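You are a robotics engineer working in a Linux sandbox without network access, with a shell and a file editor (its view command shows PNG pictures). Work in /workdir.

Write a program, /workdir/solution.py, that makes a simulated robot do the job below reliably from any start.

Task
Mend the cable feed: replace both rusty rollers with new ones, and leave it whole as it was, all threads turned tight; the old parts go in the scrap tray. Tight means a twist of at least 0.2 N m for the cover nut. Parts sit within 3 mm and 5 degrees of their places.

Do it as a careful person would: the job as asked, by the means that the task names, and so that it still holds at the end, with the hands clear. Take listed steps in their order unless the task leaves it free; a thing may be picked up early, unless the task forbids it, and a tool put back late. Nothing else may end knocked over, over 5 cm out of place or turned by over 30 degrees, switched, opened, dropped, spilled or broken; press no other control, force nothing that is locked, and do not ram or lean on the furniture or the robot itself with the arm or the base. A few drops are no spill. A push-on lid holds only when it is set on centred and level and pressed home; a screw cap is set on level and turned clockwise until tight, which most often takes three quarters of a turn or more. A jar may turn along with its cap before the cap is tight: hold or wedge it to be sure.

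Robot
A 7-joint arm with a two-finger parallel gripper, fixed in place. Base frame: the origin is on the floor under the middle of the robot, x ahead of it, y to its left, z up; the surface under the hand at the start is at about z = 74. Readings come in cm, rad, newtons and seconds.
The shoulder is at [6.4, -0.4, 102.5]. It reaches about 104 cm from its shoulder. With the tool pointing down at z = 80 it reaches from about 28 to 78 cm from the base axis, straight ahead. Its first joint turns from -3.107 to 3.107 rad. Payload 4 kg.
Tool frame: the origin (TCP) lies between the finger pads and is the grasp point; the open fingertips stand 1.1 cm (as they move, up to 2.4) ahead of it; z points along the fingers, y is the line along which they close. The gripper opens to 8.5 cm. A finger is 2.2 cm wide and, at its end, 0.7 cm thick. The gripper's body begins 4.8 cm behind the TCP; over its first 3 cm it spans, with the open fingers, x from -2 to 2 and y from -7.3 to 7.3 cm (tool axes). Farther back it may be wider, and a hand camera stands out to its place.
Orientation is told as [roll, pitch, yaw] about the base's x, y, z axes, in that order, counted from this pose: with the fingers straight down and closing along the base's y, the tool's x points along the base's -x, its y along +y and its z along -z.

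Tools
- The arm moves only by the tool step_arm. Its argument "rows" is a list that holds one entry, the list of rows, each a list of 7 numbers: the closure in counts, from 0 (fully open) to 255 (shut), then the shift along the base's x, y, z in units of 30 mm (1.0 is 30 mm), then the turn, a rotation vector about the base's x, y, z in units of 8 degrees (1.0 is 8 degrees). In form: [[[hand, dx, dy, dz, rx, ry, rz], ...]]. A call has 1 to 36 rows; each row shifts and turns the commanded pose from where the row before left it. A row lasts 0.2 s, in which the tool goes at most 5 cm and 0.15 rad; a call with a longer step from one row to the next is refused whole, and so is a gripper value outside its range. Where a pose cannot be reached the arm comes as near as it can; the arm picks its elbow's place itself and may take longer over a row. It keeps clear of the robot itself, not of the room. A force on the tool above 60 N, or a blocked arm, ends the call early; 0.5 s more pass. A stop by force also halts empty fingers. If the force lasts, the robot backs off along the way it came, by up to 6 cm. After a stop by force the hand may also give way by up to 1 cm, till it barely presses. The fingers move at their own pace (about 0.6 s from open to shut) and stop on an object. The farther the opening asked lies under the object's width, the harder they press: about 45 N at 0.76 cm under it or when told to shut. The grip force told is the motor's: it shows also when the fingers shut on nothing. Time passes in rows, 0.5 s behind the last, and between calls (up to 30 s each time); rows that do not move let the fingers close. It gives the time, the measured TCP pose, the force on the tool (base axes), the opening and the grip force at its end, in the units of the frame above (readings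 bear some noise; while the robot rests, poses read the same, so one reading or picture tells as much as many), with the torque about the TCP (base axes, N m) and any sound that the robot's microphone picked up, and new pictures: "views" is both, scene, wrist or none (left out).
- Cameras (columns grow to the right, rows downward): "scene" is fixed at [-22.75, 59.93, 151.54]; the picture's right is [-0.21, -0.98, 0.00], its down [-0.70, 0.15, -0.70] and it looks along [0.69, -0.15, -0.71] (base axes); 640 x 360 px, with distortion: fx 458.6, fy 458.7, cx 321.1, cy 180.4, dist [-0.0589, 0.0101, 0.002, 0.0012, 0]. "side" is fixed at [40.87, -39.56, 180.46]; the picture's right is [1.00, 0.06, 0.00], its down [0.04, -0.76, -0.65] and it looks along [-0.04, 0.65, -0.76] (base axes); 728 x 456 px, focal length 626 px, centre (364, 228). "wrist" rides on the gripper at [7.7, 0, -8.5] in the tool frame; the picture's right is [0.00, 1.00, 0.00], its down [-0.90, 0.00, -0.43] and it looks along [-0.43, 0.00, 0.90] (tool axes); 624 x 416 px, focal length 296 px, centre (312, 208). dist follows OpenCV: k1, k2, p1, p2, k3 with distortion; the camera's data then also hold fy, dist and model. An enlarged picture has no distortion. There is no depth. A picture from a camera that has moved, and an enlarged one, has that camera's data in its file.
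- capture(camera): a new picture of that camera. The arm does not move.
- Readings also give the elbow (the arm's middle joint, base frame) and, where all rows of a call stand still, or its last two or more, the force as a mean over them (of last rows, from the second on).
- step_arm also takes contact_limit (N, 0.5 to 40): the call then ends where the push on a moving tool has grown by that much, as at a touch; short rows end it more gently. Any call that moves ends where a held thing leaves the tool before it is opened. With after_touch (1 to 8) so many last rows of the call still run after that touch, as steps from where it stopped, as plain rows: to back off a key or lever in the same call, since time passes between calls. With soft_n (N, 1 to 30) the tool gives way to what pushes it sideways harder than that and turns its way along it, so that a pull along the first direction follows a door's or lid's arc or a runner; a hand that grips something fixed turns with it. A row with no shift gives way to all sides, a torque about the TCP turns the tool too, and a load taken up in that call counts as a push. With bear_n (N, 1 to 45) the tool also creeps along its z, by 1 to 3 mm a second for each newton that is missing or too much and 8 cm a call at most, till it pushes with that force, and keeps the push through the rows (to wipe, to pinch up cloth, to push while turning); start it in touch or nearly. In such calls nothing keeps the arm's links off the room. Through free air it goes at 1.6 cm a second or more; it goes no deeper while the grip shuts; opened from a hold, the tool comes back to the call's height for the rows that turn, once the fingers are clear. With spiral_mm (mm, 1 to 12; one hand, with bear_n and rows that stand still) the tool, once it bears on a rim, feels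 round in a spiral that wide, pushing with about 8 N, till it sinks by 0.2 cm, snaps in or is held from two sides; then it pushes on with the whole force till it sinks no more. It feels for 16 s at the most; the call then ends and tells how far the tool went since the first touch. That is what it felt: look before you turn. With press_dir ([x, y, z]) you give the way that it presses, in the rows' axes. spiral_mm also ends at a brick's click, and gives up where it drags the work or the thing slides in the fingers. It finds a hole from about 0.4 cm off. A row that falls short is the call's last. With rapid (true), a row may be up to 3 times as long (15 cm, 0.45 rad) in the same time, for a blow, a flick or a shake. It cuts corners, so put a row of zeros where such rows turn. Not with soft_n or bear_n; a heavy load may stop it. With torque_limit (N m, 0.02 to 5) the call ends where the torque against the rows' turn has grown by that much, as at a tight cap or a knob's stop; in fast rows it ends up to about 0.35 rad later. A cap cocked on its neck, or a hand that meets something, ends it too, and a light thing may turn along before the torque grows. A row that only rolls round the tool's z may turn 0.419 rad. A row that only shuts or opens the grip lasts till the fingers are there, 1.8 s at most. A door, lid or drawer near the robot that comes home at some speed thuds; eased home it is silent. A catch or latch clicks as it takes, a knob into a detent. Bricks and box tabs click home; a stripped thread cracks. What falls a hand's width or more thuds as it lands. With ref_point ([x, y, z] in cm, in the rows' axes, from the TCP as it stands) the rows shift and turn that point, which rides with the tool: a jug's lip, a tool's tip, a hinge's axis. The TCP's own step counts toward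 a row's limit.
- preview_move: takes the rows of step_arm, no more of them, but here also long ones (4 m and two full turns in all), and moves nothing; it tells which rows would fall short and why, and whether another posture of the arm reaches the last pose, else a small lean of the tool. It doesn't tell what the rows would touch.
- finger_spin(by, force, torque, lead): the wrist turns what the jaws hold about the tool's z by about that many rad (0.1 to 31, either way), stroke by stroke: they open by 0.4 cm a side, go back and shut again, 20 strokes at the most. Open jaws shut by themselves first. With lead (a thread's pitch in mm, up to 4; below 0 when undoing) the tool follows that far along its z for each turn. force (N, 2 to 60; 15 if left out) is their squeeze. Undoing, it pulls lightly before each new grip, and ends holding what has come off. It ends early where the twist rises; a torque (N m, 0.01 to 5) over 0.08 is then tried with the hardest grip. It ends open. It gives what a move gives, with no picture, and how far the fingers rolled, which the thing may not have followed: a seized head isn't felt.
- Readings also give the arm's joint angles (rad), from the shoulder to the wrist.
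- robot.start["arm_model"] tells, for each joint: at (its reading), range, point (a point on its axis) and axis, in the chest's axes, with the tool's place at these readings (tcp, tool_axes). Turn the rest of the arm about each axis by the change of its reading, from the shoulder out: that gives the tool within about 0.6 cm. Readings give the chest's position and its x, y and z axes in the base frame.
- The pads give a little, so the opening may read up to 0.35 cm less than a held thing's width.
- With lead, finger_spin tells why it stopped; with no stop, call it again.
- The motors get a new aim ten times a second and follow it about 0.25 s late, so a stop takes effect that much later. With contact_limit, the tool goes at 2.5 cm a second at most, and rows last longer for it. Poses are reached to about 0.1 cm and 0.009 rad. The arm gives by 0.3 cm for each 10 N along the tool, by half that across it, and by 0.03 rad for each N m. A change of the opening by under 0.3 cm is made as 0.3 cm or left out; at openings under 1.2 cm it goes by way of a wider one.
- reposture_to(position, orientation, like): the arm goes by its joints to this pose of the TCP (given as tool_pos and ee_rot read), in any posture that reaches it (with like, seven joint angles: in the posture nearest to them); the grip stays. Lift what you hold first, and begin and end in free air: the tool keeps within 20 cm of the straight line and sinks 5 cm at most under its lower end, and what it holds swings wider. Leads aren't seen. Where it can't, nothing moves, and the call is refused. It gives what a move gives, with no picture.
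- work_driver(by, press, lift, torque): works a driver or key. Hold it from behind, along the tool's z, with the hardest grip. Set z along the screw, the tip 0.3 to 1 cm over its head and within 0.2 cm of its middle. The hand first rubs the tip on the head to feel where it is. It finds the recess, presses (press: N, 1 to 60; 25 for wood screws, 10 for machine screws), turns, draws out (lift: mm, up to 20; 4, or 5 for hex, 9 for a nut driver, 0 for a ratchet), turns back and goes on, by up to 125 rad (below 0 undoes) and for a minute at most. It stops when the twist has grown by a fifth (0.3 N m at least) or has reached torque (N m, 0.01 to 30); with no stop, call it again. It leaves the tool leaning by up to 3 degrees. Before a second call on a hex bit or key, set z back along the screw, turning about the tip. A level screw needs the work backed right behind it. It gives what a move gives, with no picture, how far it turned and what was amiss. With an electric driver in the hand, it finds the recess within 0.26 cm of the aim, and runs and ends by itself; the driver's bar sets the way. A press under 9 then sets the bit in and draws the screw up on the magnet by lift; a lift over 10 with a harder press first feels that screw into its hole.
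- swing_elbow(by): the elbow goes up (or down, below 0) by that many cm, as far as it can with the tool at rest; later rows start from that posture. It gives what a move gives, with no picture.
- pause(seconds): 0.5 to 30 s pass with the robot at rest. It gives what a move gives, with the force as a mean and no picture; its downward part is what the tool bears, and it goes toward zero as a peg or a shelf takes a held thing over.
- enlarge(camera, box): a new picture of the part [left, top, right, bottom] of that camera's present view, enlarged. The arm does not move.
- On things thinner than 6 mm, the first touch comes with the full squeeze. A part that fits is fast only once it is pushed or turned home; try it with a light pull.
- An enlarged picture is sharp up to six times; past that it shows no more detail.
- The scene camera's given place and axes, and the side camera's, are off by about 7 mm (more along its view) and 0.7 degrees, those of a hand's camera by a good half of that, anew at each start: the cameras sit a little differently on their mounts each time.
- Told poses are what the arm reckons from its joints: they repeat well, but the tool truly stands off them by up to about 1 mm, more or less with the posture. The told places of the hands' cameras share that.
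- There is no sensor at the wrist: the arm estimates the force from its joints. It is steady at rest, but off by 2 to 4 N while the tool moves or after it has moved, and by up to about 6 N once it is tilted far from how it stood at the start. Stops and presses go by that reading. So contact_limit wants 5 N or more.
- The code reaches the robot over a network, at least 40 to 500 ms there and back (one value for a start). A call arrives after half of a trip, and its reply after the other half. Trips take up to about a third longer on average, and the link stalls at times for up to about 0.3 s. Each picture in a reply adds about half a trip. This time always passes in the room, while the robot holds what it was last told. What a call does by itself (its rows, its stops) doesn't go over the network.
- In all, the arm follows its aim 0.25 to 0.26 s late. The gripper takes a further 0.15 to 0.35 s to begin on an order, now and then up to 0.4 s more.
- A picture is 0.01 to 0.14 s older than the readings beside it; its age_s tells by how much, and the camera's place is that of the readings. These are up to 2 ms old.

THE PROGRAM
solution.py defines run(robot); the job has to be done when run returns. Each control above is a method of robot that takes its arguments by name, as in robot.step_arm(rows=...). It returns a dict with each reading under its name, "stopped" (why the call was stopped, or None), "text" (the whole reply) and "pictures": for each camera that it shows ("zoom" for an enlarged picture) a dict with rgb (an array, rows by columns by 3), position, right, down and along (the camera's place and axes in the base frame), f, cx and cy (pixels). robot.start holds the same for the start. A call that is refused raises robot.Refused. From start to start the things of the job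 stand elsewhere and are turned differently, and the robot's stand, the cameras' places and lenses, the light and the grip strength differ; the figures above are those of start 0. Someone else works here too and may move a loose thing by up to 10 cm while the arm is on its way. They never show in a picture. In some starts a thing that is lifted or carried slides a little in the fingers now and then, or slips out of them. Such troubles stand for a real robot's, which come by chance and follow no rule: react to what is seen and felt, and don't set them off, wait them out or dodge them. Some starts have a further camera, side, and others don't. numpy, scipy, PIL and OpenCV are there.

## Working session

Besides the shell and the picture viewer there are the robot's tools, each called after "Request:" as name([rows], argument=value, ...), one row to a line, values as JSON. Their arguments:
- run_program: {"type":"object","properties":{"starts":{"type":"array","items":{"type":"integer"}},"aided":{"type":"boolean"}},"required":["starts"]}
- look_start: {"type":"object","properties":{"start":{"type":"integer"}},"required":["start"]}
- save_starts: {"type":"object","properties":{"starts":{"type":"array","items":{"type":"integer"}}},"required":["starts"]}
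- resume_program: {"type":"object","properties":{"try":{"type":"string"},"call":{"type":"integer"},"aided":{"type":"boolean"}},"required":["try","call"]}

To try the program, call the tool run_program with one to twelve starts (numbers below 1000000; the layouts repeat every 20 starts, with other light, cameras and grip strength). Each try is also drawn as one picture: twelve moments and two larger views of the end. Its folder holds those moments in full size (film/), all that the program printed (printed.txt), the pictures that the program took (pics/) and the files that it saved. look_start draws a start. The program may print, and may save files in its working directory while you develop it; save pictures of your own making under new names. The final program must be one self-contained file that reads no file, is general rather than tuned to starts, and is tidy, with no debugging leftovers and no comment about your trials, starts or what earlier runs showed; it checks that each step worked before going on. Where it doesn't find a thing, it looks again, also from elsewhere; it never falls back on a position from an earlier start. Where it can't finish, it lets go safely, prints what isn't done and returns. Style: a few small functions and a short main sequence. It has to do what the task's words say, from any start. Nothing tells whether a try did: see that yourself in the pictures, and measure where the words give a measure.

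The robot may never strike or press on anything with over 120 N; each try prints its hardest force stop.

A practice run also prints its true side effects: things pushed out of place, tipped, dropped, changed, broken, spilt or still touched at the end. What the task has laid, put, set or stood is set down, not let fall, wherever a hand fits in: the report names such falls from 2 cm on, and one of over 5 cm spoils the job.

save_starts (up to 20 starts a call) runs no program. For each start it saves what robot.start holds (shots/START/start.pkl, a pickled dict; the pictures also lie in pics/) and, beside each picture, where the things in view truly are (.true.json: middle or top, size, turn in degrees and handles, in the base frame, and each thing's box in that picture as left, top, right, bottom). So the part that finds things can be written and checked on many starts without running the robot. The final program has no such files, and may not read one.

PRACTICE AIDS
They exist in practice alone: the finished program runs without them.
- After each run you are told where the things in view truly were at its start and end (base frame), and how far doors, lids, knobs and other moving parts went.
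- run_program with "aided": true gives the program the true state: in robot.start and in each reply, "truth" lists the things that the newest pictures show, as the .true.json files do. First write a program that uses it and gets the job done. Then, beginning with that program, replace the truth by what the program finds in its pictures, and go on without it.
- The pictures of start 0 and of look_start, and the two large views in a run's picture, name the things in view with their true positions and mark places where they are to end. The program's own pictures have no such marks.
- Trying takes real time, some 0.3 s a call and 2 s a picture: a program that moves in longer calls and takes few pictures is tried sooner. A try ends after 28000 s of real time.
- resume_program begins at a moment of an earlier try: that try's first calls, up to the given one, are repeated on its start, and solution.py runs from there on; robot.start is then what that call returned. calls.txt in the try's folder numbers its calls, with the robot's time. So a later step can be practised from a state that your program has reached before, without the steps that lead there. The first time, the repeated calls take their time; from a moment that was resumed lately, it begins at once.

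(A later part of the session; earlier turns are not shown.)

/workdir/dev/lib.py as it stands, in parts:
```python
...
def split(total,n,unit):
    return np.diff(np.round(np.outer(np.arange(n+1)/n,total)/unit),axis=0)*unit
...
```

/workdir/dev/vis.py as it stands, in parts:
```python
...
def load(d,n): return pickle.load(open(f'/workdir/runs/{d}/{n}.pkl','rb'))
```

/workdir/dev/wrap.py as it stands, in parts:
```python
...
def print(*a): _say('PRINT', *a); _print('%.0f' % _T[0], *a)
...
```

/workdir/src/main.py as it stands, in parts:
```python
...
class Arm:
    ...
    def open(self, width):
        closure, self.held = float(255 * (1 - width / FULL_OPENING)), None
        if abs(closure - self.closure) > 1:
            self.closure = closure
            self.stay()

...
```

```bash
cd /workdir && python3 - <<'E'
import glob,re,pickle,numpy as np
for d in sorted(glob.glob('runs/019_*')+glob.glob('runs/020_*')+glob.glob('runs/023_*')):
    try: log=pickle.load(open(d+'/log.pkl','rb'))
    except Exception as e: continue
    last={}
    for n,k,r in log:
        for t in r.get('truth') or []:
            if t['name']=='cover nut' and abs(t['centre'][2]-80.9)<0.15: last[round(t['centre'][0])]=(t['yaw'],t['centre'][2])
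    ff=max(r.get('finger_force',0) for n,k,r in log)
    sp=[re.sub(r'\s+',' ',[l for l in r['text'].split('\n') if 'rolled' in l or 'rose' in l][0])[:110] if any('rolled' in l or 'rose' in l for l in r['text'].split('\n')) else '?' for n,k,r in log if n=='finger_spin']
    print(d[5:],ff,sorted(last.items()),len(sp))
print(sp)
E
```

```text
019_start22 41.5 [(46, (-127.0, 80.9)), (53, (-134.0, 80.9))] 2
019_start23 41.5 [(28, (-67.0, 80.9)), (35, (-136.0, 80.9)), (42, (-146.0, 80.9))] 2
019_start24 42.6 [(42, (-135.0, 80.9)), (49, (-162.0, 80.9))] 2
019_start25 42.6 [(52, (-136.0, 80.9)), (54, (-109.0, 80.8)), (60, (-137.0, 80.9))] 2
019_start26 48.5 [(49, (-125.0, 81.0)), (56, (-125.0, 81.0))] 0
019_start27 49.6 [(38, (-141.0, 80.9)), (46, (-147.0, 80.9))] 2
019_start31 54.4 [(35, (-150.0, 80.9)), (42, (-170.0, 80.9))] 3
019_start37 48.6 [(46, (-124.0, 80.9)), (53, (-123.0, 80.9))] 2
020_start20 44.5 [(35, (-145.0, 80.9)), (42, (-152.0, 80.9))] 2
020_start26 48.7 [(49, (-130.0, 80.9)), (56, (-141.0, 80.9))] 2
020_start29 48.7 [(29, (-90.0, 80.8)), (38, (-135.0, 80.9)), (46, (-140.0, 80.9))] 2
020_start30 54.4 [(42, (-61.0, 80.9)), (49, (-131.0, 80.9)), (50, (-108.0, 80.9)), (56, (-138.0, 80.9))] 2
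020_start32 39.6 [(46, (-133.0, 80.9)), (53, (-143.0, 80.9))] 2
020_start33 54.5 [(52, (-64.0, 80.9)), (60, (-139.0, 80.9))] 2
020_start34 52.5 [(49, (-136.0, 80.9)), (56, (-147.0, 80.9))] 2
020_start35 39.5 [(28, (-64.0, 80.8)), (35, (-136.0, 80.9)), (42, (-149.0, 80.9))] 2
020_start36 44.6 [(49, (-132.0, 80.9)), (56, (-139.0, 80.9))] 2
020_start38 42.0 [(32, (-93.0, 81.0)), (42, (-134.0, 80.9)), (49, (-144.0, 80.9))] 2
020_start39 49.6 [(52, (-123.0, 80.9)), (60, (-139.0, 80.9))] 2
020_start41 48.7 [(35, (-66.0, 80.8)), (42, (-136.0, 80.9)), (49, (-144.0, 80.9))] 2
023_start40 42.5 [(35, (-148.0, 80.9)), (42, (-158.0, 80.9))] 2
023_start42 47.6 [(46, (-122.0, 80.9)), (53, (-134.0, 80.9))] 2
023_start43 43.5 [(28, (-65.0, 80.9)), (35, (-162.0, 80.9)), (42, (-143.0, 80.9))] 2
023_start44 45.6 [(42, (-143.0, 80.9)), (49, (-159.0, 80.9))] 2
023_start45 39.7 [(52, (-143.0, 80.9)), (60, (-145.0, 80.9))] 2
023_start46 44.6 [(49, (-126.0, 80.9)), (56, (-138.0, 80.9))] 2
023_start47 44.4 [(38, (-139.0, 80.9)), (46, (-154.0, 80.9))] 2
023_start48 39.7 [(42, (-134.0, 80.9)), (49, (-144.0, 80.9))] 2
023_start49 48.9 [(29, (-90.0, 81.0)), (38, (-141.0, 80.9)), (46, (-149.0, 80.9))] 2
023_start50 42.5 [(42, (-56.0, 80.8)), (49, (-137.0, 80.9)), (56, (-141.0, 80.9))] 2
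023_start51 54.5 [(35, (-144.0, 80.9)), (42, (-157.0, 80.9))] 2
023_start52 48.6 [(46, (-140.0, 80.9)), (53, (-150.0, 80.9))] 2
['fingers rolled: 3.927', 'fingers rolled: 3.822']
```

```bash
cd /workdir && python3 - <<'E'
import glob,re,pickle,numpy as np
for d in sorted(glob.glob('runs/019_*')+glob.glob('runs/020_*')+glob.glob('runs/023_*')):
    try: log=pickle.load(open(d+'/log.pkl','rb'))
    except Exception as e: continue
    studs=[t['centre'] for t in log[0][2]['truth'] if t['name']=='cover nut']
    if len(studs)<2: continue
    spins=[i for i,(n,k,r) in enumerate(log) if n=='finger_spin']
    if not spins: continue
    out=[]
    for s in sorted(studs):
        seq=[(i,t['yaw'],t['centre'][2]) for i,(n,k,r) in enumerate(log) for t in (r.get('truth') or []) if t['name']=='cover nut' and np.hypot(t['centre'][0]-s[0],t['centre'][1]-s[1])<0.5]
        late=[q for q in seq if q[0]>0.55*len(log) and 81.3<q[2]<81.8]
        if late: out.append((late[0][1],late[0][2],seq[-1][1], round((seq[-1][1]-late[0][1])%360)))
    print(d[5:],out,[l.strip() for l in open(d+'/printed.txt') if 'nut' in l])
E
```

```text
019_start22 [(-87.0, 81.5, -127.0, 320), (-97.0, 81.5, -134.0, 323)] []
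019_start23 [(-96.0, 81.5, -136.0, 320), (-103.0, 81.5, -146.0, 317)] []
019_start24 [(-99.0, 81.5, -135.0, 324), (-119.0, 81.5, -162.0, 317)] []
019_start25 [(-97.0, 81.5, -136.0, 321), (-102.0, 81.5, -137.0, 325)] []
019_start27 [(-96.0, 81.5, -141.0, 315), (-111.0, 81.5, -147.0, 324)] []
019_start31 [(-103.0, 81.5, -150.0, 313), (-132.0, 81.5, -170.0, 322)] []
019_start37 [(-86.0, 81.5, -124.0, 322), (-86.0, 81.5, -123.0, 323)] []
020_start20 [(-109.0, 81.5, -145.0, 324), (-116.0, 81.5, -152.0, 324)] []
020_start26 [(-88.0, 81.5, -130.0, 318), (-101.0, 81.5, -141.0, 320)] []
020_start29 [(-98.0, 81.5, -135.0, 323), (-103.0, 81.5, -140.0, 323)] []
020_start30 [(-95.0, 81.5, -131.0, 324), (-103.0, 81.5, -138.0, 325)] []
020_start32 [(-99.0, 81.5, -133.0, 326), (-109.0, 81.5, -143.0, 326)] []
020_start33 [(-30.0, 81.5, -64.0, 326), (-99.0, 81.5, -139.0, 320)] ['292 take off a nut: the nut slipped out of the fingers']
020_start34 [(-100.0, 81.5, -136.0, 324), (-106.0, 81.5, -147.0, 319)] []
020_start35 [(-99.0, 81.5, -136.0, 323), (-111.0, 81.5, -149.0, 322)] []
020_start36 [(-98.0, 81.5, -132.0, 326), (-103.0, 81.5, -139.0, 324)] []
020_start38 [(-99.0, 81.5, -134.0, 325), (-108.0, 81.5, -144.0, 324)] []
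020_start39 [(-87.0, 81.5, -123.0, 324), (-100.0, 81.5, -139.0, 321)] []
020_start41 [(-100.0, 81.5, -136.0, 324), (-105.0, 81.5, -144.0, 321)] []
023_start40 [(-108.0, 81.5, -148.0, 320), (-119.0, 81.5, -158.0, 321)] []
023_start42 [(-82.0, 81.5, -122.0, 320), (-94.0, 81.5, -134.0, 320)] []
023_start43 [(-123.0, 81.5, -162.0, 321), (-101.0, 81.5, -143.0, 318)] []
023_start44 [(-103.0, 81.5, -143.0, 320), (-118.0, 81.5, -159.0, 319)] []
023_start45 [(-102.0, 81.5, -143.0, 319), (-105.0, 81.5, -145.0, 320)] []
023_start46 [(-87.0, 81.5, -126.0, 321), (-98.0, 81.5, -138.0, 320)] []
023_start47 [(-97.0, 81.5, -139.0, 318), (-109.0, 81.5, -154.0, 315)] []
023_start48 [(-93.0, 81.5, -134.0, 319), (-104.0, 81.5, -144.0, 320)] []
023_start49 [(-97.0, 81.5, -141.0, 316), (-105.0, 81.5, -149.0, 316)] []
023_start50 [(-95.0, 81.5, -137.0, 318), (-100.0, 81.5, -141.0, 319)] []
023_start51 [(-102.0, 81.5, -144.0, 318), (-116.0, 81.5, -157.0, 319)] []
023_start52 [(-99.0, 81.5, -140.0, 319), (-109.0, 81.5, -150.0, 319)] []
```

Request:
resume_program(try="024_start56", call=460, aided=true)

```text
start 56: the program ran to its end; ended at 1285 s after 202 calls; force stops 0; side effects: none; picture: runs/026_start56/film.png
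truly, at the start (base frame, cm): feed roller middle [51.0, 26.0, 74.8], turned 81.0 degrees; feed roller middle [36.6, 38.3, 74.8], turned -7.0 degrees; feed cover middle [52.7, 38.5, 80.9], turned -45.0 degrees; cover nut middle [49.0, 42.2, 80.9], turned -45.0 degrees; cover nut middle [56.3, 34.9, 80.9], turned -45.0 degrees; rusty roller middle [50.6, 39.1, 78.2], turned -45.0 degrees; rusty roller middle [53.2, 36.5, 78.2], turned -45.0 degrees; scrap top [67.0, 16.3, 74.4], turned -71.0 degrees
truly, at the end (base frame, cm): feed roller middle [54.2, 40.1, 78.2], turned -45.0 degrees; feed roller middle [53.2, 36.4, 78.2], turned 157.0 degrees; feed roller middle [50.6, 39.1, 78.2], turned -73.0 degrees; feed cover middle [52.7, 38.6, 80.9], turned -45.0 degrees; cover nut middle [56.3, 34.9, 80.9], turned -146.0 degrees; cover nut middle [49.0, 42.2, 80.9], turned 109.0 degrees; rusty roller middle [69.6, 17.2, 75.2], turned -12.0 degrees; rusty roller middle [64.8, 15.5, 75.2], turned -131.0 degrees; scrap top [67.0, 16.3, 74.4], turned -71.0 degrees; leaflet middle [65.0, 54.0, 87.3], turned -47.0 degrees; scrap tray middle [67.0, 16.3, 75.4], turned -71.0 degrees
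nut [49.  42.3 81.7] top over stud 0.147
open cw -4:0.13(111) -8:0.23(111)
open ccw 4:0.09(111) 8:0.12(111)
undo 2:-0.16(111) 4:-0.02(111) 6:-0.04(111) 8:0.03(112) 10:0.13(112) 12:0.07(112) 14:0.07(113) 16:0.20(113)
undo 5:-0.06(118) 10:-0.02(123) 15:0.11(127) 20:0.17(133) 25:0.07(137) 30:0.14(143) 35:0.23(148) 40:0.11(153) 45:0.11(158) 50:0.07(163)
tighten -8:0.15(155) -16:0.18(147) -24:0.34(139) -32:0.33(132) -39:0.54(124) -47:0.57(119) -55:0.52(114) -63:0.50(111) -72:0.38(110) -80:0.50(110) -87:0.36(110) -95:0.72(110) -103:0.72(110) -111:0.57(109)
nut [56.3 34.9 81.7] top over stud 0.054
open cw -4:0.14(-146) -8:0.02(-146)
open ccw 4:0.25(-146) 8:0.31(-146)
undo 2:0.07(-145) 4:0.09(-145) 6:0.01(-144) 8:0.08(-144) 10:0.16(-144) 12:0.18(-143) 14:0.14(-142) 16:0.05(-141)
undo 5:0.23(-136) 10:0.31(-131) 15:0.09(-126) 20:0.25(-121) 25:0.10(-116) 30:0.21(-111) 35:0.26(-106) 40:0.17(-101) 45:0.16(-96) 50:-0.01(-91)
tighten -8:0.04(-99) -16:0.34(-107) -24:0.43(-115) -31:0.41(-122) -39:0.45(-130) -47:0.52(-135) -55:0.74(-141) -63:0.47(-141) -71:0.37(-141) -79:0.49(-144) -87:0.46(-145) -95:0.48(-145) -103:0.57(-145) -111:0.58(-146)
```

Request:
resume_program(try="024_start60", call=450, aided=true)

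```text
start 60: the program ran to its end; ended at 1357 s after 203 calls; force stops 0; side effects: none; picture: runs/027_start60/film.png
truly, at the start (base frame, cm): feed roller middle [40.0, 47.1, 78.2], turned -45.0 degrees; feed roller middle [39.5, 30.9, 74.8], turned 49.0 degrees; feed roller middle [28.5, 73.2, 74.8], turned -127.0 degrees; feed cover middle [38.5, 45.6, 80.9], turned -45.0 degrees; cover nut middle [34.9, 49.3, 80.9], turned -45.0 degrees; cover nut middle [42.2, 41.9, 80.9], turned -45.0 degrees; rusty roller middle [36.5, 46.2, 78.2], turned -45.0 degrees; rusty roller middle [39.1, 43.5, 78.2], turned -45.0 degrees; scrap top [54.6, 30.5, 74.4], turned -37.0 degrees; scrap tray middle [54.6, 30.5, 75.4], turned -37.0 degrees
truly, at the end (base frame, cm): feed roller middle [40.0, 47.1, 78.2], turned -45.0 degrees; feed roller middle [36.5, 46.2, 78.2], turned -8.0 degrees; feed roller middle [39.1, 43.5, 78.2], turned -95.0 degrees; feed cover middle [38.5, 45.7, 80.9], turned -45.0 degrees; cover nut middle [42.2, 41.9, 80.9], turned -161.0 degrees; cover nut middle [34.9, 49.3, 80.9], turned 153.0 degrees; rusty roller middle [53.1, 28.7, 75.2], turned 22.0 degrees; rusty roller middle [56.1, 32.6, 75.2], turned -97.0 degrees; scrap top [54.6, 30.5, 74.4], turned -37.0 degrees; leaflet middle [55.8, 55.7, 87.3], turned -45.0 degrees; scrap tray middle [54.6, 30.5, 75.4], turned -37.0 degrees
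nut [34.9 49.3 81.6] top over stud 0.119
open cw -4:0.14(154) -8:0.09(154)
open ccw 4:0.09(154) 8:0.14(154)
undo 2:-0.09(154) 4:-0.03(155) 6:-0.01(155) 8:0.11(156) 10:0.16(156) 12:0.11(157) 14:0.08(157) 16:-0.04(157)
undo 5:0.03(160) 10:-0.02(165) 15:0.00(169) 20:0.03(174) 25:-0.06(179) 30:-0.09(-175) 35:-0.09(-170) 40:0.11(-165) 45:0.16(-160) 50:0.11(-155)
tighten -8:0.13(-163) -15:0.18(-170) -23:0.34(-178) -31:0.37(174) -39:0.33(167) -47:0.54(162) -55:0.59(157) -63:0.40(157) -71:0.44(157) -79:0.48(154) -88:0.16(154) -95:0.29(154) -103:0.54(153) -112:0.26(153)
nut [42.2 42.  81.6] top over stud 0.05
open cw -4:0.07(-161) -8:0.11(-161)
open ccw 4:0.02(-161) 8:-0.01(-161)
undo 2:-0.06(-161) 4:-0.07(-160) 6:-0.04(-160) 8:-0.04(-160) 10:-0.26(-159) 11:-0.08(-158) 14:-0.18(-156) 16:-0.26(-154)
undo 5:-0.21(-149) 10:-0.03(-144) 15:-0.01(-140) 20:0.09(-135) 25:0.11(-130) 30:0.12(-124) 35:0.03(-119) 40:0.02(-114) 45:0.05(-109) 50:0.05(-104)
tighten -8:0.03(-112) -16:0.13(-120) -24:0.27(-128) -32:0.27(-136) -39:0.33(-143) -48:0.22(-148) -55:0.57(-153) -63:0.64(-158) -71:0.41(-160) -80:0.34(-160) -87:0.52(-160) -95:0.38(-160) -103:0.48(-160) -111:0.61(-161)
```

```bash
cd /workdir && python3 - <<'E'
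import glob,re,pickle,numpy as np
for d in sorted(glob.glob('runs/019_*')+glob.glob('runs/020_*')+glob.glob('runs/023_*')):
    try: log=pickle.load(open(d+'/log.pkl','rb'))
    except Exception as e: continue
    E=np.array([[float(x) for x in re.search(r'elbow: \[(.*?)\]',r['text'])[1].split(',')] for n,k,r in log if 'text' in r and 'elbow:' in r['text']])
    J=np.degrees(np.array([[float(x) for x in re.search(r'joint angles: \[(.*?)\]',r['text'])[1].split(',')] for n,k,r in log if 'text' in r and 'joint angles:' in r['text']]))
    i=E[:,2].argmin()
    print(d[5:],'lowest elbow',E[i],'at',i,'of',len(E),'J3 range',J[5:,2].min().round(),J[5:,2].max().round())
E
```

```text
019_start22 lowest elbow [ 43.1   -4.42 121.91] at 372 of 384 J3 range -70.0 72.0
019_start23 lowest elbow [ 42.69  -2.51 122.89] at 83 of 384 J3 range -76.0 75.0
019_start24 lowest elbow [ 27.6   34.59 112.8 ] at 217 of 379 J3 range -62.0 63.0
019_start25 lowest elbow [ 43.51  14.1  115.4 ] at 165 of 402 J3 range -64.0 61.0
019_start26 lowest elbow [ 44.6   -0.88 119.2 ] at 80 of 474 J3 range -71.0 70.0
019_start27 lowest elbow [ 44.11   0.69 120.29] at 82 of 383 J3 range -76.0 72.0
019_start31 lowest elbow [ 43.81   4.22 120.6 ] at 84 of 432 J3 range -76.0 72.0
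019_start37 lowest elbow [ 28.8   32.69 116.09] at 197 of 387 J3 range -77.0 72.0
020_start20 lowest elbow [ 18.31  38.79 113.21] at 201 of 388 J3 range -76.0 70.0
020_start26 lowest elbow [ 44.91  -1.3  118.38] at 83 of 380 J3 range -73.0 70.0
020_start29 lowest elbow [4.5200e+01 1.0000e-01 1.1789e+02] at 82 of 389 J3 range -81.0 72.0
020_start30 lowest elbow [ 44.11   6.61 119.  ] at 373 of 385 J3 range -65.0 68.0
020_start32 lowest elbow [ 43.8    8.5  118.99] at 98 of 382 J3 range -67.0 69.0
020_start33 lowest elbow [ 44.5    4.5  118.79] at 84 of 393 J3 range -67.0 68.0
020_start34 lowest elbow [ 34.5   29.69 111.19] at 190 of 379 J3 range -62.0 63.0
020_start35 lowest elbow [ 41.12   6.1  124.79] at 50 of 382 J3 range -73.0 74.0
020_start36 lowest elbow [ 44.3    6.21 118.81] at 86 of 385 J3 range -66.0 69.0
020_start38 lowest elbow [ 43.99   4.2  120.02] at 81 of 383 J3 range -71.0 71.0
020_start39 lowest elbow [ 47.12   5.97 109.01] at 164 of 376 J3 range -67.0 68.0
020_start41 lowest elbow [ 45.62   5.18 115.7 ] at 215 of 385 J3 range -68.0 71.0
023_start40 lowest elbow [ 20.31  37.98 113.59] at 199 of 425 J3 range -76.0 78.0
023_start42 lowest elbow [ 43.89  -5.11 119.99] at 83 of 393 J3 range -74.0 73.0
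023_start43 lowest elbow [ 43.8   -2.89 120.7 ] at 82 of 413 J3 range -80.0 74.0
023_start44 lowest elbow [ 25.18  35.71 113.71] at 228 of 399 J3 range -62.0 61.0
023_start45 lowest elbow [ 43.9   13.21 115.  ] at 161 of 388 J3 range -64.0 65.0
023_start46 lowest elbow [ 45.1   -1.31 118.  ] at 80 of 397 J3 range -74.0 70.0
023_start47 lowest elbow [ 44.01   0.8  120.48] at 86 of 406 J3 range -75.0 73.0
023_start48 lowest elbow [ 43.31  -2.23 121.79] at 84 of 397 J3 range -73.0 73.0
023_start49 lowest elbow [ 44.39   0.5  119.78] at 81 of 397 J3 range -77.0 74.0
023_start50 lowest elbow [ 25.19  33.62 119.11] at 354 of 394 J3 range -65.0 69.0
023_start51 lowest elbow [ 45.31   3.81 117.2 ] at 84 of 399 J3 range -83.0 72.0
023_start52 lowest elbow [ 41.7  15.  119. ] at 327 of 419 J3 range -67.0 69.0
```

```bash
cd /workdir && cp src/main.py solution.py && cmp solution.py runs/024_start58/solution.py && echo same
```

```text
same
```

Request:
run_program(starts=[1065,2066,3067,4068,5069,6070,7071,8072,9073,10074,11075,12076], aided=false)

```text
start 1065: the program ran to its end; ended at 840 s after 402 calls; force stops 0; side effects: none; picture: runs/028_start1065/film.png
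truly, at the start (base frame, cm): feed roller middle [57.7, 43.6, 78.2], turned -45.0 degrees; feed roller middle [51.1, 52.5, 74.8], turned 57.0 degrees; feed roller middle [37.5, 56.5, 74.8], turned 155.0 degrees; feed cover middle [56.2, 42.1, 80.9], turned -45.0 degrees; cover nut middle [52.5, 45.8, 80.9], turned -45.0 degrees; cover nut middle [59.9, 38.4, 80.9], turned -45.0 degrees; rusty roller middle [54.1, 42.6, 78.2], turned -45.0 degrees; rusty roller middle [56.8, 40.0, 78.2], turned -45.0 degrees; scrap top [67.4, 28.4, 74.4], turned -61.0 degrees
truly, at the end (base frame, cm): feed roller middle [57.7, 43.6, 78.2], turned -45.0 degrees; feed roller middle [54.1, 42.6, 78.2], turned 128.0 degrees; feed roller middle [56.7, 40.0, 78.2], turned -162.0 degrees; feed cover middle [56.2, 42.1, 80.9], turned -45.0 degrees; cover nut middle [59.9, 38.4, 80.9], turned -145.0 degrees; cover nut middle [52.5, 45.8, 80.9], turned -134.0 degrees; rusty roller middle [65.3, 27.3, 75.2], turned -2.0 degrees; rusty roller middle [69.7, 29.7, 75.2], turned -120.0 degrees; scrap top [67.4, 28.4, 74.4], turned -61.0 degrees; leaflet middle [67.1, 58.7, 87.3], turned -47.0 degrees; scrap tray middle [67.4, 28.4, 75.4], turned -61.0 degrees
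The feed is mended.

start 2066: the program ran to its end; ended at 822 s after 402 calls; force stops 0; side effects: none; picture: runs/028_start2066/film.png
truly, at the start (base frame, cm): feed roller middle [35.4, 43.1, 74.8], turned -144.0 degrees; feed roller middle [29.6, 40.2, 74.8], turned 66.0 degrees; feed cover middle [52.7, 31.5, 80.9], turned -45.0 degrees; cover nut middle [49.0, 35.2, 80.9], turned -45.0 degrees; cover nut middle [56.4, 27.8, 80.9], turned -45.0 degrees; rusty roller middle [50.6, 32.0, 78.2], turned -45.0 degrees; rusty roller middle [53.2, 29.4, 78.2], turned -45.0 degrees; scrap top [63.7, 10.1, 74.4], turned -48.0 degrees; scrap tray middle [63.7, 10.1, 75.4], turned -48.0 degrees
truly, at the end (base frame, cm): feed roller middle [54.2, 33.0, 78.2], turned -45.0 degrees; feed roller middle [53.2, 29.4, 78.2], turned -94.0 degrees; feed roller middle [50.6, 32.0, 78.2], turned -8.0 degrees; feed cover middle [52.7, 31.5, 80.9], turned -45.0 degrees; cover nut middle [56.4, 27.8, 80.9], turned -102.0 degrees; cover nut middle [49.0, 35.2, 80.9], turned -125.0 degrees; rusty roller middle [65.7, 11.9, 75.2], turned 12.0 degrees; rusty roller middle [62.0, 8.5, 75.2], turned -108.0 degrees; scrap top [63.7, 10.1, 74.4], turned -48.0 degrees; leaflet middle [66.2, 46.1, 87.3], turned -44.0 degrees; scrap tray middle [63.7, 10.1, 75.4], turned -48.0 degrees
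The feed is mended.

start 3067: the program ran to its end; ended at 942 s after 400 calls; force stops 0; side effects: none; picture: runs/028_start3067/film.png
truly, at the start (base frame, cm): feed roller middle [43.6, 36.5, 78.2], turned -45.0 degrees; feed roller middle [45.4, 24.0, 74.8], turned 118.0 degrees; feed roller middle [34.8, 27.7, 74.8], turned 109.0 degrees; feed cover middle [42.1, 35.0, 80.9], turned -45.0 degrees; cover nut middle [38.4, 38.7, 80.9], turned -45.0 degrees; cover nut middle [45.7, 31.3, 80.9], turned -45.0 degrees; rusty roller middle [40.0, 35.6, 78.2], turned -45.0 degrees; rusty roller middle [42.6, 32.9, 78.2], turned -45.0 degrees; scrap top [59.2, 15.6, 74.4], turned -31.0 degrees; leaflet middle [56.1, 49.1, 87.3], turned -45.0 degrees; scrap tray middle [59.2, 15.6, 75.4], turned -31.0 degrees
truly, at the end (base frame, cm): feed roller middle [43.6, 36.5, 78.2], turned -45.0 degrees; feed roller middle [42.6, 32.9, 78.2], turned 152.0 degrees; feed roller middle [40.0, 35.5, 78.2], turned 51.0 degrees; feed cover middle [42.1, 35.1, 80.9], turned -45.0 degrees; cover nut middle [45.7, 31.3, 80.9], turned -155.0 degrees; cover nut middle [38.4, 38.7, 80.9], turned -140.0 degrees; rusty roller middle [58.0, 13.5, 75.2], turned 28.0 degrees; rusty roller middle [60.5, 17.9, 75.2], turned -90.0 degrees; scrap top [59.2, 15.6, 74.4], turned -31.0 degrees; leaflet middle [56.1, 49.1, 87.3], turned -45.0 degrees; scrap tray middle [59.2, 15.6, 75.4], turned -31.0 degrees
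The feed is mended.

start 4068: the program ran to its end; ended at 964 s after 399 calls; force stops 0; side effects: none; picture: runs/028_start4068/film.png
truly, at the start (base frame, cm): feed roller middle [47.1, 33.0, 78.2], turned -45.0 degrees; feed roller middle [30.2, 34.2, 74.8], turned 175.0 degrees; feed roller middle [60.3, 23.6, 74.8], turned -12.0 degrees; feed cover middle [45.6, 31.5, 80.9], turned -45.0 degrees; cover nut middle [41.9, 35.1, 80.9], turned -45.0 degrees; cover nut middle [49.3, 27.8, 80.9], turned -45.0 degrees; rusty roller middle [43.5, 32.0, 78.2], turned -45.0 degrees; rusty roller middle [46.2, 29.4, 78.2], turned -45.0 degrees; scrap top [65.6, 11.2, 74.4], turned -37.0 degrees; leaflet middle [58.6, 45.7, 87.3], turned -46.0 degrees
truly, at the end (base frame, cm): feed roller middle [47.1, 33.0, 78.2], turned -45.0 degrees; feed roller middle [43.5, 32.0, 78.2], turned 107.0 degrees; feed roller middle [46.2, 29.4, 78.2], turned -162.0 degrees; feed cover middle [45.6, 31.5, 80.9], turned -45.0 degrees; cover nut middle [49.3, 27.8, 80.9], turned -144.0 degrees; cover nut middle [41.9, 35.1, 80.9], turned -133.0 degrees; rusty roller middle [64.1, 9.2, 75.2], turned 22.0 degrees; rusty roller middle [67.2, 13.3, 75.2], turned -96.0 degrees; scrap top [65.6, 11.2, 74.4], turned -37.0 degrees; leaflet middle [58.6, 45.7, 87.3], turned -46.0 degrees; scrap tray middle [65.6, 11.2, 75.4], turned -37.0 degrees
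The feed is mended.

start 5069: the program ran to its end; ended at 892 s after 411 calls; force stops 0; side effects: none; picture: runs/028_start5069/film.png
truly, at the start (base frame, cm): feed roller middle [43.6, 36.5, 78.2], turned -45.0 degrees; feed roller middle [33.1, 34.2, 74.8], turned -80.0 degrees; feed roller middle [31.4, 50.1, 74.8], turned -24.0 degrees; feed cover middle [42.1, 35.0, 80.9], turned -45.0 degrees; cover nut middle [38.4, 38.7, 80.9], turned -45.0 degrees; cover nut middle [45.7, 31.3, 80.9], turned -45.0 degrees; rusty roller middle [40.0, 35.6, 78.2], turned -45.0 degrees; rusty roller middle [42.6, 32.9, 78.2], turned -45.0 degrees; scrap top [57.1, 19.1, 74.4], turned -28.0 degrees
truly, at the end (base frame, cm): feed roller middle [43.6, 36.5, 78.2], turned -45.0 degrees; feed roller middle [40.0, 35.6, 78.2], turned -147.0 degrees; feed roller middle [42.6, 32.9, 78.2], turned 17.0 degrees; feed cover middle [42.1, 35.0, 80.9], turned -45.0 degrees; cover nut middle [45.7, 31.3, 80.9], turned -152.0 degrees; cover nut middle [38.4, 38.7, 80.9], turned -145.0 degrees; rusty roller middle [55.9, 17.0, 75.2], turned 32.0 degrees; rusty roller middle [58.2, 21.5, 75.2], turned -87.0 degrees; scrap top [57.1, 19.1, 74.4], turned -28.0 degrees; leaflet middle [62.4, 42.6, 87.3], turned -46.0 degrees; scrap tray middle [57.1, 19.1, 75.4], turned -28.0 degrees
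The feed is mended.

start 6070: the program ran to its end; ended at 1036 s after 461 calls; force stops 0; side effects: none; picture: runs/028_start6070/film.png
truly, at the start (base frame, cm): feed roller middle [52.0, 49.3, 74.8], turned 131.0 degrees; feed roller middle [60.7, 39.5, 74.8], turned 67.0 degrees; feed cover middle [52.7, 38.5, 80.9], turned -45.0 degrees; cover nut middle [49.0, 42.2, 80.9], turned -45.0 degrees; cover nut middle [56.3, 34.9, 80.9], turned -45.0 degrees; rusty roller middle [50.6, 39.1, 78.2], turned -45.0 degrees; rusty roller middle [53.2, 36.5, 78.2], turned -45.0 degrees; scrap top [66.1, 18.7, 74.4], turned -63.0 degrees
truly, at the end (base frame, cm): feed roller middle [54.2, 40.1, 78.2], turned -45.0 degrees; feed roller middle [53.2, 36.4, 78.2], turned -21.0 degrees; feed roller middle [50.6, 39.1, 78.2], turned 168.0 degrees; feed cover middle [52.7, 38.6, 80.9], turned -45.0 degrees; cover nut middle [56.3, 34.9, 80.9], turned -140.0 degrees; cover nut middle [49.0, 42.2, 80.9], turned -133.0 degrees; rusty roller middle [64.0, 17.7, 75.2], turned -7.0 degrees; rusty roller middle [68.4, 19.9, 75.2], turned -39.0 degrees; scrap top [66.1, 18.7, 74.4], turned -63.0 degrees; leaflet middle [66.1, 53.7, 87.3], turned -45.0 degrees; scrap tray middle [66.1, 18.7, 75.4], turned -63.0 degrees
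scrap a rusty roller: the rusty roller slipped out of the fingers
scrap a rusty roller: the fingers did not close on the rusty roller
The feed is mended.

start 7071: the program ran to its end; ended at 824 s after 404 calls; force stops 0; side effects: none; picture: runs/028_start7071/film.png
truly, at the start (base frame, cm): feed roller middle [40.0, 40.1, 78.2], turned -45.0 degrees; feed roller middle [33.7, 26.6, 74.8], turned 162.0 degrees; feed roller middle [26.5, 52.4, 74.8], turned -134.0 degrees; feed cover middle [38.5, 38.5, 80.9], turned -45.0 degrees; cover nut middle [34.9, 42.2, 80.9], turned -45.0 degrees; cover nut middle [42.2, 34.9, 80.9], turned -45.0 degrees; rusty roller middle [36.5, 39.1, 78.2], turned -45.0 degrees; rusty roller middle [39.1, 36.5, 78.2], turned -45.0 degrees; scrap top [59.8, 18.6, 74.4], turned -35.0 degrees; leaflet middle [50.7, 53.5, 87.3], turned -44.0 degrees
truly, at the end (base frame, cm): feed roller middle [40.0, 40.1, 78.2], turned -45.0 degrees; feed roller middle [39.1, 36.5, 78.2], turned -136.0 degrees; feed roller middle [22.6, 57.9, 74.8], turned -135.0 degrees; feed cover middle [35.7, 27.6, 75.9], turned -117.0 degrees; cover nut middle [20.6, 47.8, 74.7], turned -88.0 degrees; cover nut middle [48.7, 28.5, 74.7], turned -144.0 degrees; rusty roller middle [58.4, 16.6, 75.2], turned 24.0 degrees; rusty roller middle [61.3, 20.7, 75.2], turned -94.0 degrees; scrap top [59.8, 18.6, 74.4], turned -35.0 degrees; leaflet middle [50.7, 53.5, 87.3], turned -44.0 degrees; scrap tray middle [59.8, 18.6, 75.4], turned -35.0 degrees
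fit a new roller: the fingers did not close on the new roller
fit a new roller: the new roller sits askew in the fingers
fit a new roller: the fingers met something over the new roller
fit a new roller: the fingers met something over the new roller
fit a new roller: the fingers met something over the new roller
fit a new roller: the fingers met something over the new roller
fit a new roller: the fingers met something over the new roller
fit a new roller: the fingers met something over the new roller
fit a new roller: the fingers met something over the new roller
Not done: fit a new roller, fit the cover, put on a nut, tighten a nut, put on a nut, tighten a nut

start 8072: the program ran to its end; ended at 857 s after 400 calls; force stops 0; side effects: none; picture: runs/028_start8072/film.png
truly, at the start (base frame, cm): feed roller middle [50.7, 43.6, 78.2], turned -45.0 degrees; feed roller middle [37.5, 46.1, 74.8], turned -107.0 degrees; feed roller middle [35.6, 56.0, 74.8], turned 68.0 degrees; feed cover middle [49.1, 42.1, 80.9], turned -45.0 degrees; cover nut middle [45.5, 45.7, 80.9], turned -45.0 degrees; cover nut middle [52.8, 38.4, 80.9], turned -45.0 degrees; rusty roller middle [47.1, 42.6, 78.2], turned -45.0 degrees; rusty roller middle [49.7, 40.0, 78.2], turned -45.0 degrees; scrap top [60.6, 26.0, 74.4], turned 36.0 degrees
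truly, at the end (base frame, cm): feed roller middle [50.7, 43.6, 78.2], turned -45.0 degrees; feed roller middle [47.1, 42.7, 78.2], turned -151.0 degrees; feed roller middle [49.7, 40.0, 78.2], turned 111.0 degrees; feed cover middle [49.1, 42.2, 80.9], turned -45.0 degrees; cover nut middle [52.8, 38.4, 80.9], turned -151.0 degrees; cover nut middle [45.5, 45.7, 80.9], turned -143.0 degrees; rusty roller middle [59.2, 27.9, 75.2], turned -85.0 degrees; rusty roller middle [62.2, 23.9, 75.2], turned 159.0 degrees; scrap top [60.6, 26.0, 74.4], turned 36.0 degrees; leaflet middle [64.5, 54.6, 87.3], turned -45.0 degrees; scrap tray middle [60.6, 26.0, 75.4], turned 36.0 degrees
The feed is mended.

start 9073: the program ran to its end; ended at 941 s after 396 calls; force stops 0; side effects: none; picture: runs/028_start9073/film.png
truly, at the start (base frame, cm): feed roller middle [36.3, 44.0, 74.8], turned 152.0 degrees; feed roller middle [50.4, 46.8, 74.8], turned -161.0 degrees; feed cover middle [56.2, 35.0, 80.9], turned -45.0 degrees; cover nut middle [52.5, 38.7, 80.9], turned -45.0 degrees; cover nut middle [59.9, 31.3, 80.9], turned -45.0 degrees; rusty roller middle [54.1, 35.6, 78.2], turned -45.0 degrees; rusty roller middle [56.8, 32.9, 78.2], turned -45.0 degrees; scrap top [68.2, 18.2, 74.4], turned -62.0 degrees
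truly, at the end (base frame, cm): feed roller middle [57.7, 36.5, 78.2], turned -45.0 degrees; feed roller middle [56.7, 32.9, 78.2], turned -159.0 degrees; feed roller middle [54.2, 35.6, 78.2], turned -72.0 degrees; feed cover middle [56.3, 35.0, 80.9], turned -45.0 degrees; cover nut middle [59.9, 31.3, 80.9], turned -140.0 degrees; cover nut middle [52.5, 38.7, 80.9], turned -131.0 degrees; rusty roller middle [66.1, 17.2, 75.2], turned -3.0 degrees; rusty roller middle [70.4, 19.4, 75.2], turned -121.0 degrees; scrap top [68.2, 18.3, 74.4], turned -62.0 degrees; leaflet middle [70.3, 49.1, 87.3], turned -45.0 degrees; scrap tray middle [68.2, 18.3, 75.4], turned -62.0 degrees
The feed is mended.

start 10074: the program ran to its end; ended at 865 s after 404 calls; force stops 0; side effects: none; picture: runs/028_start10074/film.png
truly, at the start (base frame, cm): feed roller middle [45.1, 58.8, 74.8], turned -135.0 degrees; feed roller middle [40.6, 41.0, 74.8], turned -23.0 degrees; feed cover middle [52.7, 45.6, 80.9], turned -45.0 degrees; cover nut middle [49.0, 49.3, 80.9], turned -45.0 degrees; cover nut middle [56.4, 41.9, 80.9], turned -45.0 degrees; rusty roller middle [50.6, 46.2, 78.2], turned -45.0 degrees; rusty roller middle [53.2, 43.5, 78.2], turned -45.0 degrees; scrap top [64.8, 27.9, 74.4], turned -44.0 degrees
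truly, at the end (base frame, cm): feed roller middle [54.2, 47.1, 78.2], turned -45.0 degrees; feed roller middle [53.2, 43.5, 78.2], turned 129.0 degrees; feed roller middle [50.6, 46.1, 78.2], turned -88.0 degrees; feed cover middle [52.7, 45.6, 80.9], turned -45.0 degrees; cover nut middle [56.4, 41.9, 80.9], turned -152.0 degrees; cover nut middle [49.0, 49.3, 80.9], turned -141.0 degrees; rusty roller middle [63.1, 26.1, 75.2], turned 14.0 degrees; rusty roller middle [66.6, 29.7, 75.2], turned -103.0 degrees; scrap top [64.8, 27.9, 74.4], turned -44.0 degrees; leaflet middle [66.8, 58.8, 87.3], turned -44.0 degrees; scrap tray middle [64.8, 27.9, 75.4], turned -44.0 degrees
The feed is mended.

start 11075: the program ran to its end; ended at 1024 s after 407 calls; force stops 0; side effects: none; picture: runs/028_start11075/film.png
truly, at the start (base frame, cm): feed roller middle [40.1, 33.0, 78.2], turned -45.0 degrees; feed roller middle [23.1, 34.2, 74.8], turned -94.0 degrees; feed roller middle [16.7, 49.1, 74.8], turned 108.0 degrees; feed cover middle [38.5, 31.5, 80.9], turned -45.0 degrees; cover nut middle [34.9, 35.1, 80.9], turned -45.0 degrees; cover nut middle [42.2, 27.8, 80.9], turned -45.0 degrees; rusty roller middle [36.5, 32.0, 78.2], turned -45.0 degrees; rusty roller middle [39.1, 29.4, 78.2], turned -45.0 degrees; scrap top [49.8, 16.0, 74.4], turned -65.0 degrees; scrap tray middle [49.8, 16.0, 75.4], turned -65.0 degrees
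truly, at the end (base frame, cm): feed roller middle [40.1, 33.0, 78.2], turned -45.0 degrees; feed roller middle [36.5, 32.0, 78.2], turned -172.0 degrees; feed roller middle [39.1, 29.4, 78.2], turned 138.0 degrees; feed cover middle [38.5, 31.5, 80.9], turned -45.0 degrees; cover nut middle [42.2, 27.8, 80.9], turned -152.0 degrees; cover nut middle [34.9, 35.1, 80.9], turned -139.0 degrees; rusty roller middle [47.6, 15.1, 75.2], turned -7.0 degrees; rusty roller middle [52.2, 17.1, 75.2], turned -124.0 degrees; scrap top [49.8, 16.0, 74.4], turned -65.0 degrees; leaflet middle [51.8, 46.4, 87.3], turned -44.0 degrees; scrap tray middle [49.8, 16.0, 75.4], turned -65.0 degrees
The feed is mended.

start 12076: the program ran to its end; ended at 873 s after 398 calls; force stops 0; side effects: none; picture: runs/028_start12076/film.png
truly, at the start (base frame, cm): feed roller middle [54.2, 40.1, 78.2], turned -45.0 degrees; feed roller middle [51.0, 26.0, 74.8], turned 81.0 degrees; feed roller middle [36.6, 38.3, 74.8], turned -7.0 degrees; feed cover middle [52.7, 38.5, 80.9], turned -45.0 degrees; cover nut middle [49.0, 42.2, 80.9], turned -45.0 degrees; cover nut middle [56.3, 34.9, 80.9], turned -45.0 degrees; rusty roller middle [50.6, 39.1, 78.2], turned -45.0 degrees; rusty roller middle [53.2, 36.5, 78.2], turned -45.0 degrees; scrap top [67.0, 16.3, 74.4], turned -71.0 degrees
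truly, at the end (base frame, cm): feed roller middle [54.2, 40.1, 78.2], turned -45.0 degrees; feed roller middle [50.6, 39.1, 78.2], turned 36.0 degrees; feed roller middle [53.2, 36.5, 78.2], turned 46.0 degrees; feed cover middle [52.6, 38.6, 80.9], turned -45.0 degrees; cover nut middle [56.3, 34.9, 80.9], turned -142.0 degrees; cover nut middle [49.0, 42.2, 80.9], turned -137.0 degrees; rusty roller middle [64.8, 15.6, 75.2], turned -12.0 degrees; rusty roller middle [69.6, 17.2, 75.2], turned -130.0 degrees; scrap top [67.0, 16.3, 74.4], turned -71.0 degrees; leaflet middle [65.0, 54.0, 87.3], turned -47.0 degrees; scrap tray middle [67.0, 16.3, 75.4], turned -71.0 degrees
The feed is mended.
```

View /workdir/runs/028_start7071/film.png

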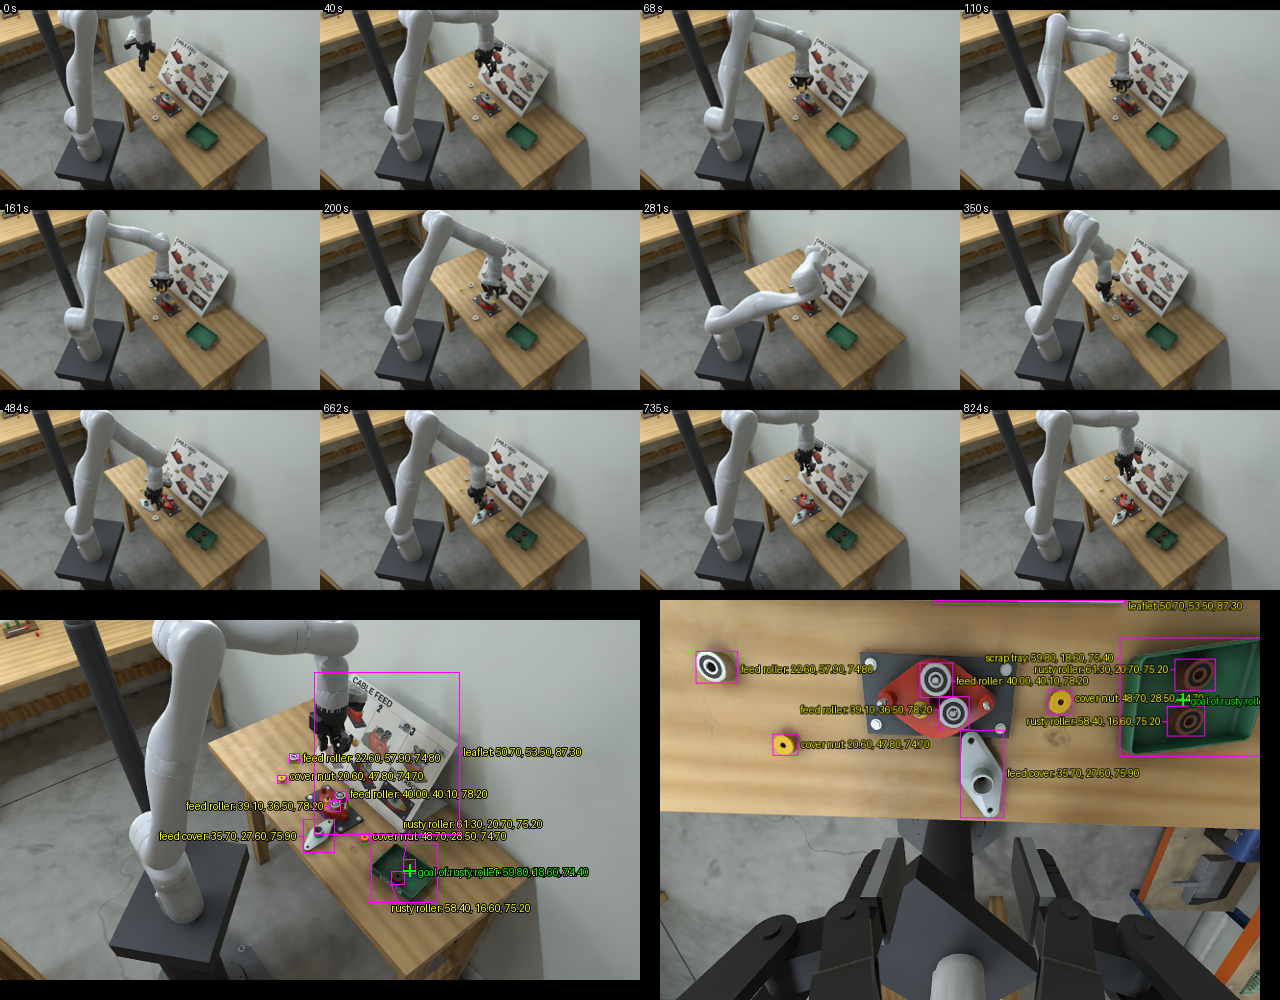

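```bash
cd /workdir; ls runs/028_start7071/pics | tr '\n' ' ' | cut -c1-3000; echo; sed -n '200,330p' runs/028_start7071/calls.txt | awk '{printf "%s:%s:%s ", $1,$2,$4}'; cat dev/zs.py
```

```text
000_scene.json 000_scene.png 000_side.json 000_side.png 000_wrist.json 000_wrist.png 003_wrist.json 003_wrist.png 005_wrist.json 005_wrist.png 008_wrist.json 008_wrist.png 010_wrist.json 010_wrist.png 013_wrist.json 013_wrist.png 016_wrist.json 016_wrist.png 018_wrist.json 018_wrist.png 021_wrist.json 021_wrist.png 024_wrist.json 024_wrist.png 027_wrist.json 027_wrist.png 030_wrist.json 030_wrist.png 034_wrist.json 034_wrist.png 089_zoom.json 089_zoom.png 098_wrist.json 098_wrist.png 101_wrist.json 101_wrist.png 104_wrist.json 104_wrist.png 155_zoom.json 155_zoom.png 163_wrist.json 163_wrist.png 165_wrist.json 165_wrist.png 176_zoom.json 176_zoom.png 185_wrist.json 185_wrist.png 187_wrist.json 187_wrist.png 189_wrist.json 189_wrist.png 192_wrist.json 192_wrist.png 201_wrist.json 201_wrist.png 205_zoom.json 205_zoom.png 213_wrist.json 213_wrist.png 216_wrist.json 216_wrist.png 224_wrist.json 224_wrist.png 228_zoom.json 228_zoom.png 236_wrist.json 236_wrist.png 239_wrist.json 239_wrist.png 243_wrist.json 243_wrist.png 252_wrist.json 252_wrist.png 256_wrist.json 256_wrist.png 259_wrist.json 259_wrist.png 267_zoom.json 267_zoom.png 275_wrist.json 275_wrist.png 278_wrist.json 278_wrist.png 280_wrist.json 280_wrist.png 283_wrist.json 283_wrist.png 293_zoom.json 293_zoom.png 296_zoom.json 296_zoom.png 304_wrist.json 304_wrist.png 310_wrist.json 310_wrist.png 313_wrist.json 313_wrist.png 316_wrist.json 316_wrist.png 326_wrist.json 326_wrist.png 329_wrist.json 329_wrist.png 331_wrist.json 331_wrist.png 334_wrist.json 334_wrist.png 337_wrist.json 337_wrist.png 340_wrist.json 340_wrist.png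 350_wrist.json 350_wrist.png 353_wrist.json 353_wrist.png 355_wrist.json 355_wrist.png 358_wrist.json 358_wrist.png 361_wrist.json 361_wrist.png 365_wrist.json 365_wrist.png 368_wrist.json 368_wrist.png 371_wrist.json 371_wrist.png 374_wrist.json 374_wrist.png 377_wrist.json 377_wrist.png 386_wrist.json 386_wrist.png 390_wrist.json 390_wrist.png 392_wrist.json 392_wrist.png 395_wrist.json 395_wrist.png 404_wrist.json 404_wrist.png 407_wrist.json 407_wrist.png 410_wrist.json 410_wrist.png 413_wrist.json 413_wrist.png 422_wrist.json 422_wrist.png 425_wrist.json 425_wrist.png 427_wrist.json 427_wrist.png 431_wrist.json 431_wrist.png 440_wrist.json 440_wrist.png 443_wrist.json 443_wrist.png 445_wrist.json 445_wrist.png 448_wrist.json 448_wrist.png 

200:457.8:step_arm 201:459.1:step_arm 202:460.2:step_arm 203:463.3:step_arm 204:466.1:step_arm 205:468.1:step_arm 206:469.6:step_arm 207:471.3:step_arm 208:473.0:step_arm 209:475.8:reposture_to 210:478.1:step_arm 211:479.2:step_arm 212:480.8:step_arm 213:483.5:step_arm 214:484.6:step_arm 215:486.0:step_arm 216:487.4:step_arm 217:488.4:step_arm 218:491.6:step_arm 219:494.3:step_arm 220:496.3:step_arm 221:498.6:step_arm 222:499.7:step_arm 223:502.4:step_arm 224:503.4:step_arm 225:503.8:enlarge 226:505.6:step_arm 227:506.8:step_arm 228:510.0:step_arm 229:512.2:step_arm 230:513.6:step_arm 231:514.6:step_arm 232:515.8:step_arm 233:517.4:step_arm 234:519.9:step_arm 235:521.0:step_arm 236:524.8:step_arm 237:525.9:step_arm 238:527.3:step_arm 239:528.7:step_arm 240:529.9:step_arm 241:533.0:step_arm 242:536.0:step_arm 243:537.6:step_arm 244:539.6:step_arm 245:541.9:step_arm 246:543.2:step_arm 247:547.8:step_arm 248:548.9:step_arm 249:549.4:enlarge 250:553.0:step_arm 251:554.2:step_arm 252:554.6:enlarge 253:556.6:step_arm 254:557.7:step_arm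 255:560.1:step_arm 256:561.5:step_arm 257:562.8:step_arm 258:564.4:step_arm 259:565.5:step_arm 260:566.6:step_arm 261:567.9:step_arm 262:569.6:step_arm 263:571.3:reposture_to 264:574.1:step_arm 265:575.2:step_arm 266:576.9:step_arm 267:580.2:step_arm 268:581.4:step_arm 269:583.0:step_arm 270:584.3:step_arm 271:585.4:step_arm 272:588.5:step_arm 273:591.3:step_arm 274:592.8:step_arm 275:593.9:step_arm 276:595.6:step_arm 277:597.2:step_arm 278:599.0:reposture_to 279:601.7:step_arm 280:602.8:step_arm 281:604.1:step_arm 282:606.6:step_arm 283:607.8:step_arm 284:610.7:step_arm 285:611.9:step_arm 286:614.3:step_arm 287:615.6:step_arm 288:616.7:step_arm 289:618.3:step_arm 290:619.4:step_arm 291:620.6:step_arm 292:623.1:step_arm 293:624.4:step_arm 294:625.5:step_arm 295:628.8:step_arm 296:631.3:step_arm 297:632.9:step_arm 298:634.1:step_arm 299:635.8:step_arm 300:637.6:step_arm 301:640.3:reposture_to 302:643.0:step_arm 303:644.1:step_arm 304:645.5:step_arm 305:648.0:step_arm 306:649.1:step_arm 307:651.9:step_arm 308:653.0:step_arm 309:654.6:step_arm 310:656.0:step_arm 311:657.1:step_arm 312:658.6:step_arm 313:659.6:step_arm 314:660.7:step_arm 315:662.1:step_arm 316:663.5:step_arm 317:664.6:step_arm 318:666.1:step_arm 319:667.2:step_arm 320:668.4:step_arm 321:670.0:step_arm 322:671.4:step_arm 323:672.5:step_arm 324:674.1:step_arm 325:675.1:step_arm 326:676.2:step_arm 327:677.6:step_arm 328:678.9:step_arm 329:680.0:step_arm 330:683.1:step_arm import sys; from rp import *
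# zs.py cols run:i,j,k run:...   (montage of logged pictures)
ims=[]; cols=int(sys.argv[1]); W=1872//cols if cols>3 else 624
for a in sys.argv[2:]:
    run,idx=a.split(':'); f=Fake(run)
    z=[i for i in pics(f) if f.log[i][0]=='enlarge']
    for i in idx.split(','):
        i=z[int(i[1:])] if i[0]=='z' else int(i)
        p=dec(f.log[i][2])['pictures']; im=cv2.resize(list(p.values())[0]['rgb'][:,:,::-1],(W,W*2//3),interpolation=cv2.INTER_AREA); cv2.putText(im,f'{run[-7:]} #{i}',(4,16),0,0.5,(0,255,255),1); ims.append(im)
while len(ims)%cols: ims.append(np.zeros_like(ims[0]))
cv2.imwrite('/workdir/tmp/m.png',np.vstack([np.hstack(ims[i:i+cols]) for i in range(0,len(ims),cols)]))
```

```bash
cd /workdir && cat > dev/ms.py <<'E'
import sys,cv2,glob,numpy as np
run,cols=sys.argv[1],int(sys.argv[2]); W=1872//cols if cols>3 else 624
ims=[]
for i in sys.argv[3].split(','):
    f=glob.glob(f'/workdir/runs/{run}/pics/{int(i):03d}_*.png')[0]
    im=cv2.resize(cv2.imread(f),(W,W*2//3),interpolation=cv2.INTER_AREA); cv2.putText(im,f'#{i}',(4,16),0,0.5,(0,255,255),1); ims.append(im)
while len(ims)%cols: ims.append(np.zeros_like(ims[0]))
cv2.imwrite('/workdir/tmp/m.png',np.vstack([np.hstack(ims[i:i+cols]) for i in range(0,len(ims),cols)]))
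E
python3 dev/ms.py 028_start7071 4 24,185,189,236,239,243,252,256,259,267,275,278,280,283,293,296,304,310,313,316; cat runs/028_start7071/pics/239_wrist.json
```

```text
{"position": [25.15, 60.04, 95.33], "right": [0.9886, 0.1505, -0.0063], "down": [0.1385, -0.8915, 0.4314], "along": [0.0592, -0.4273, -0.9022], "f": 295.6, "cx": 312.0, "cy": 208.0, "age_s": 0.041}
```

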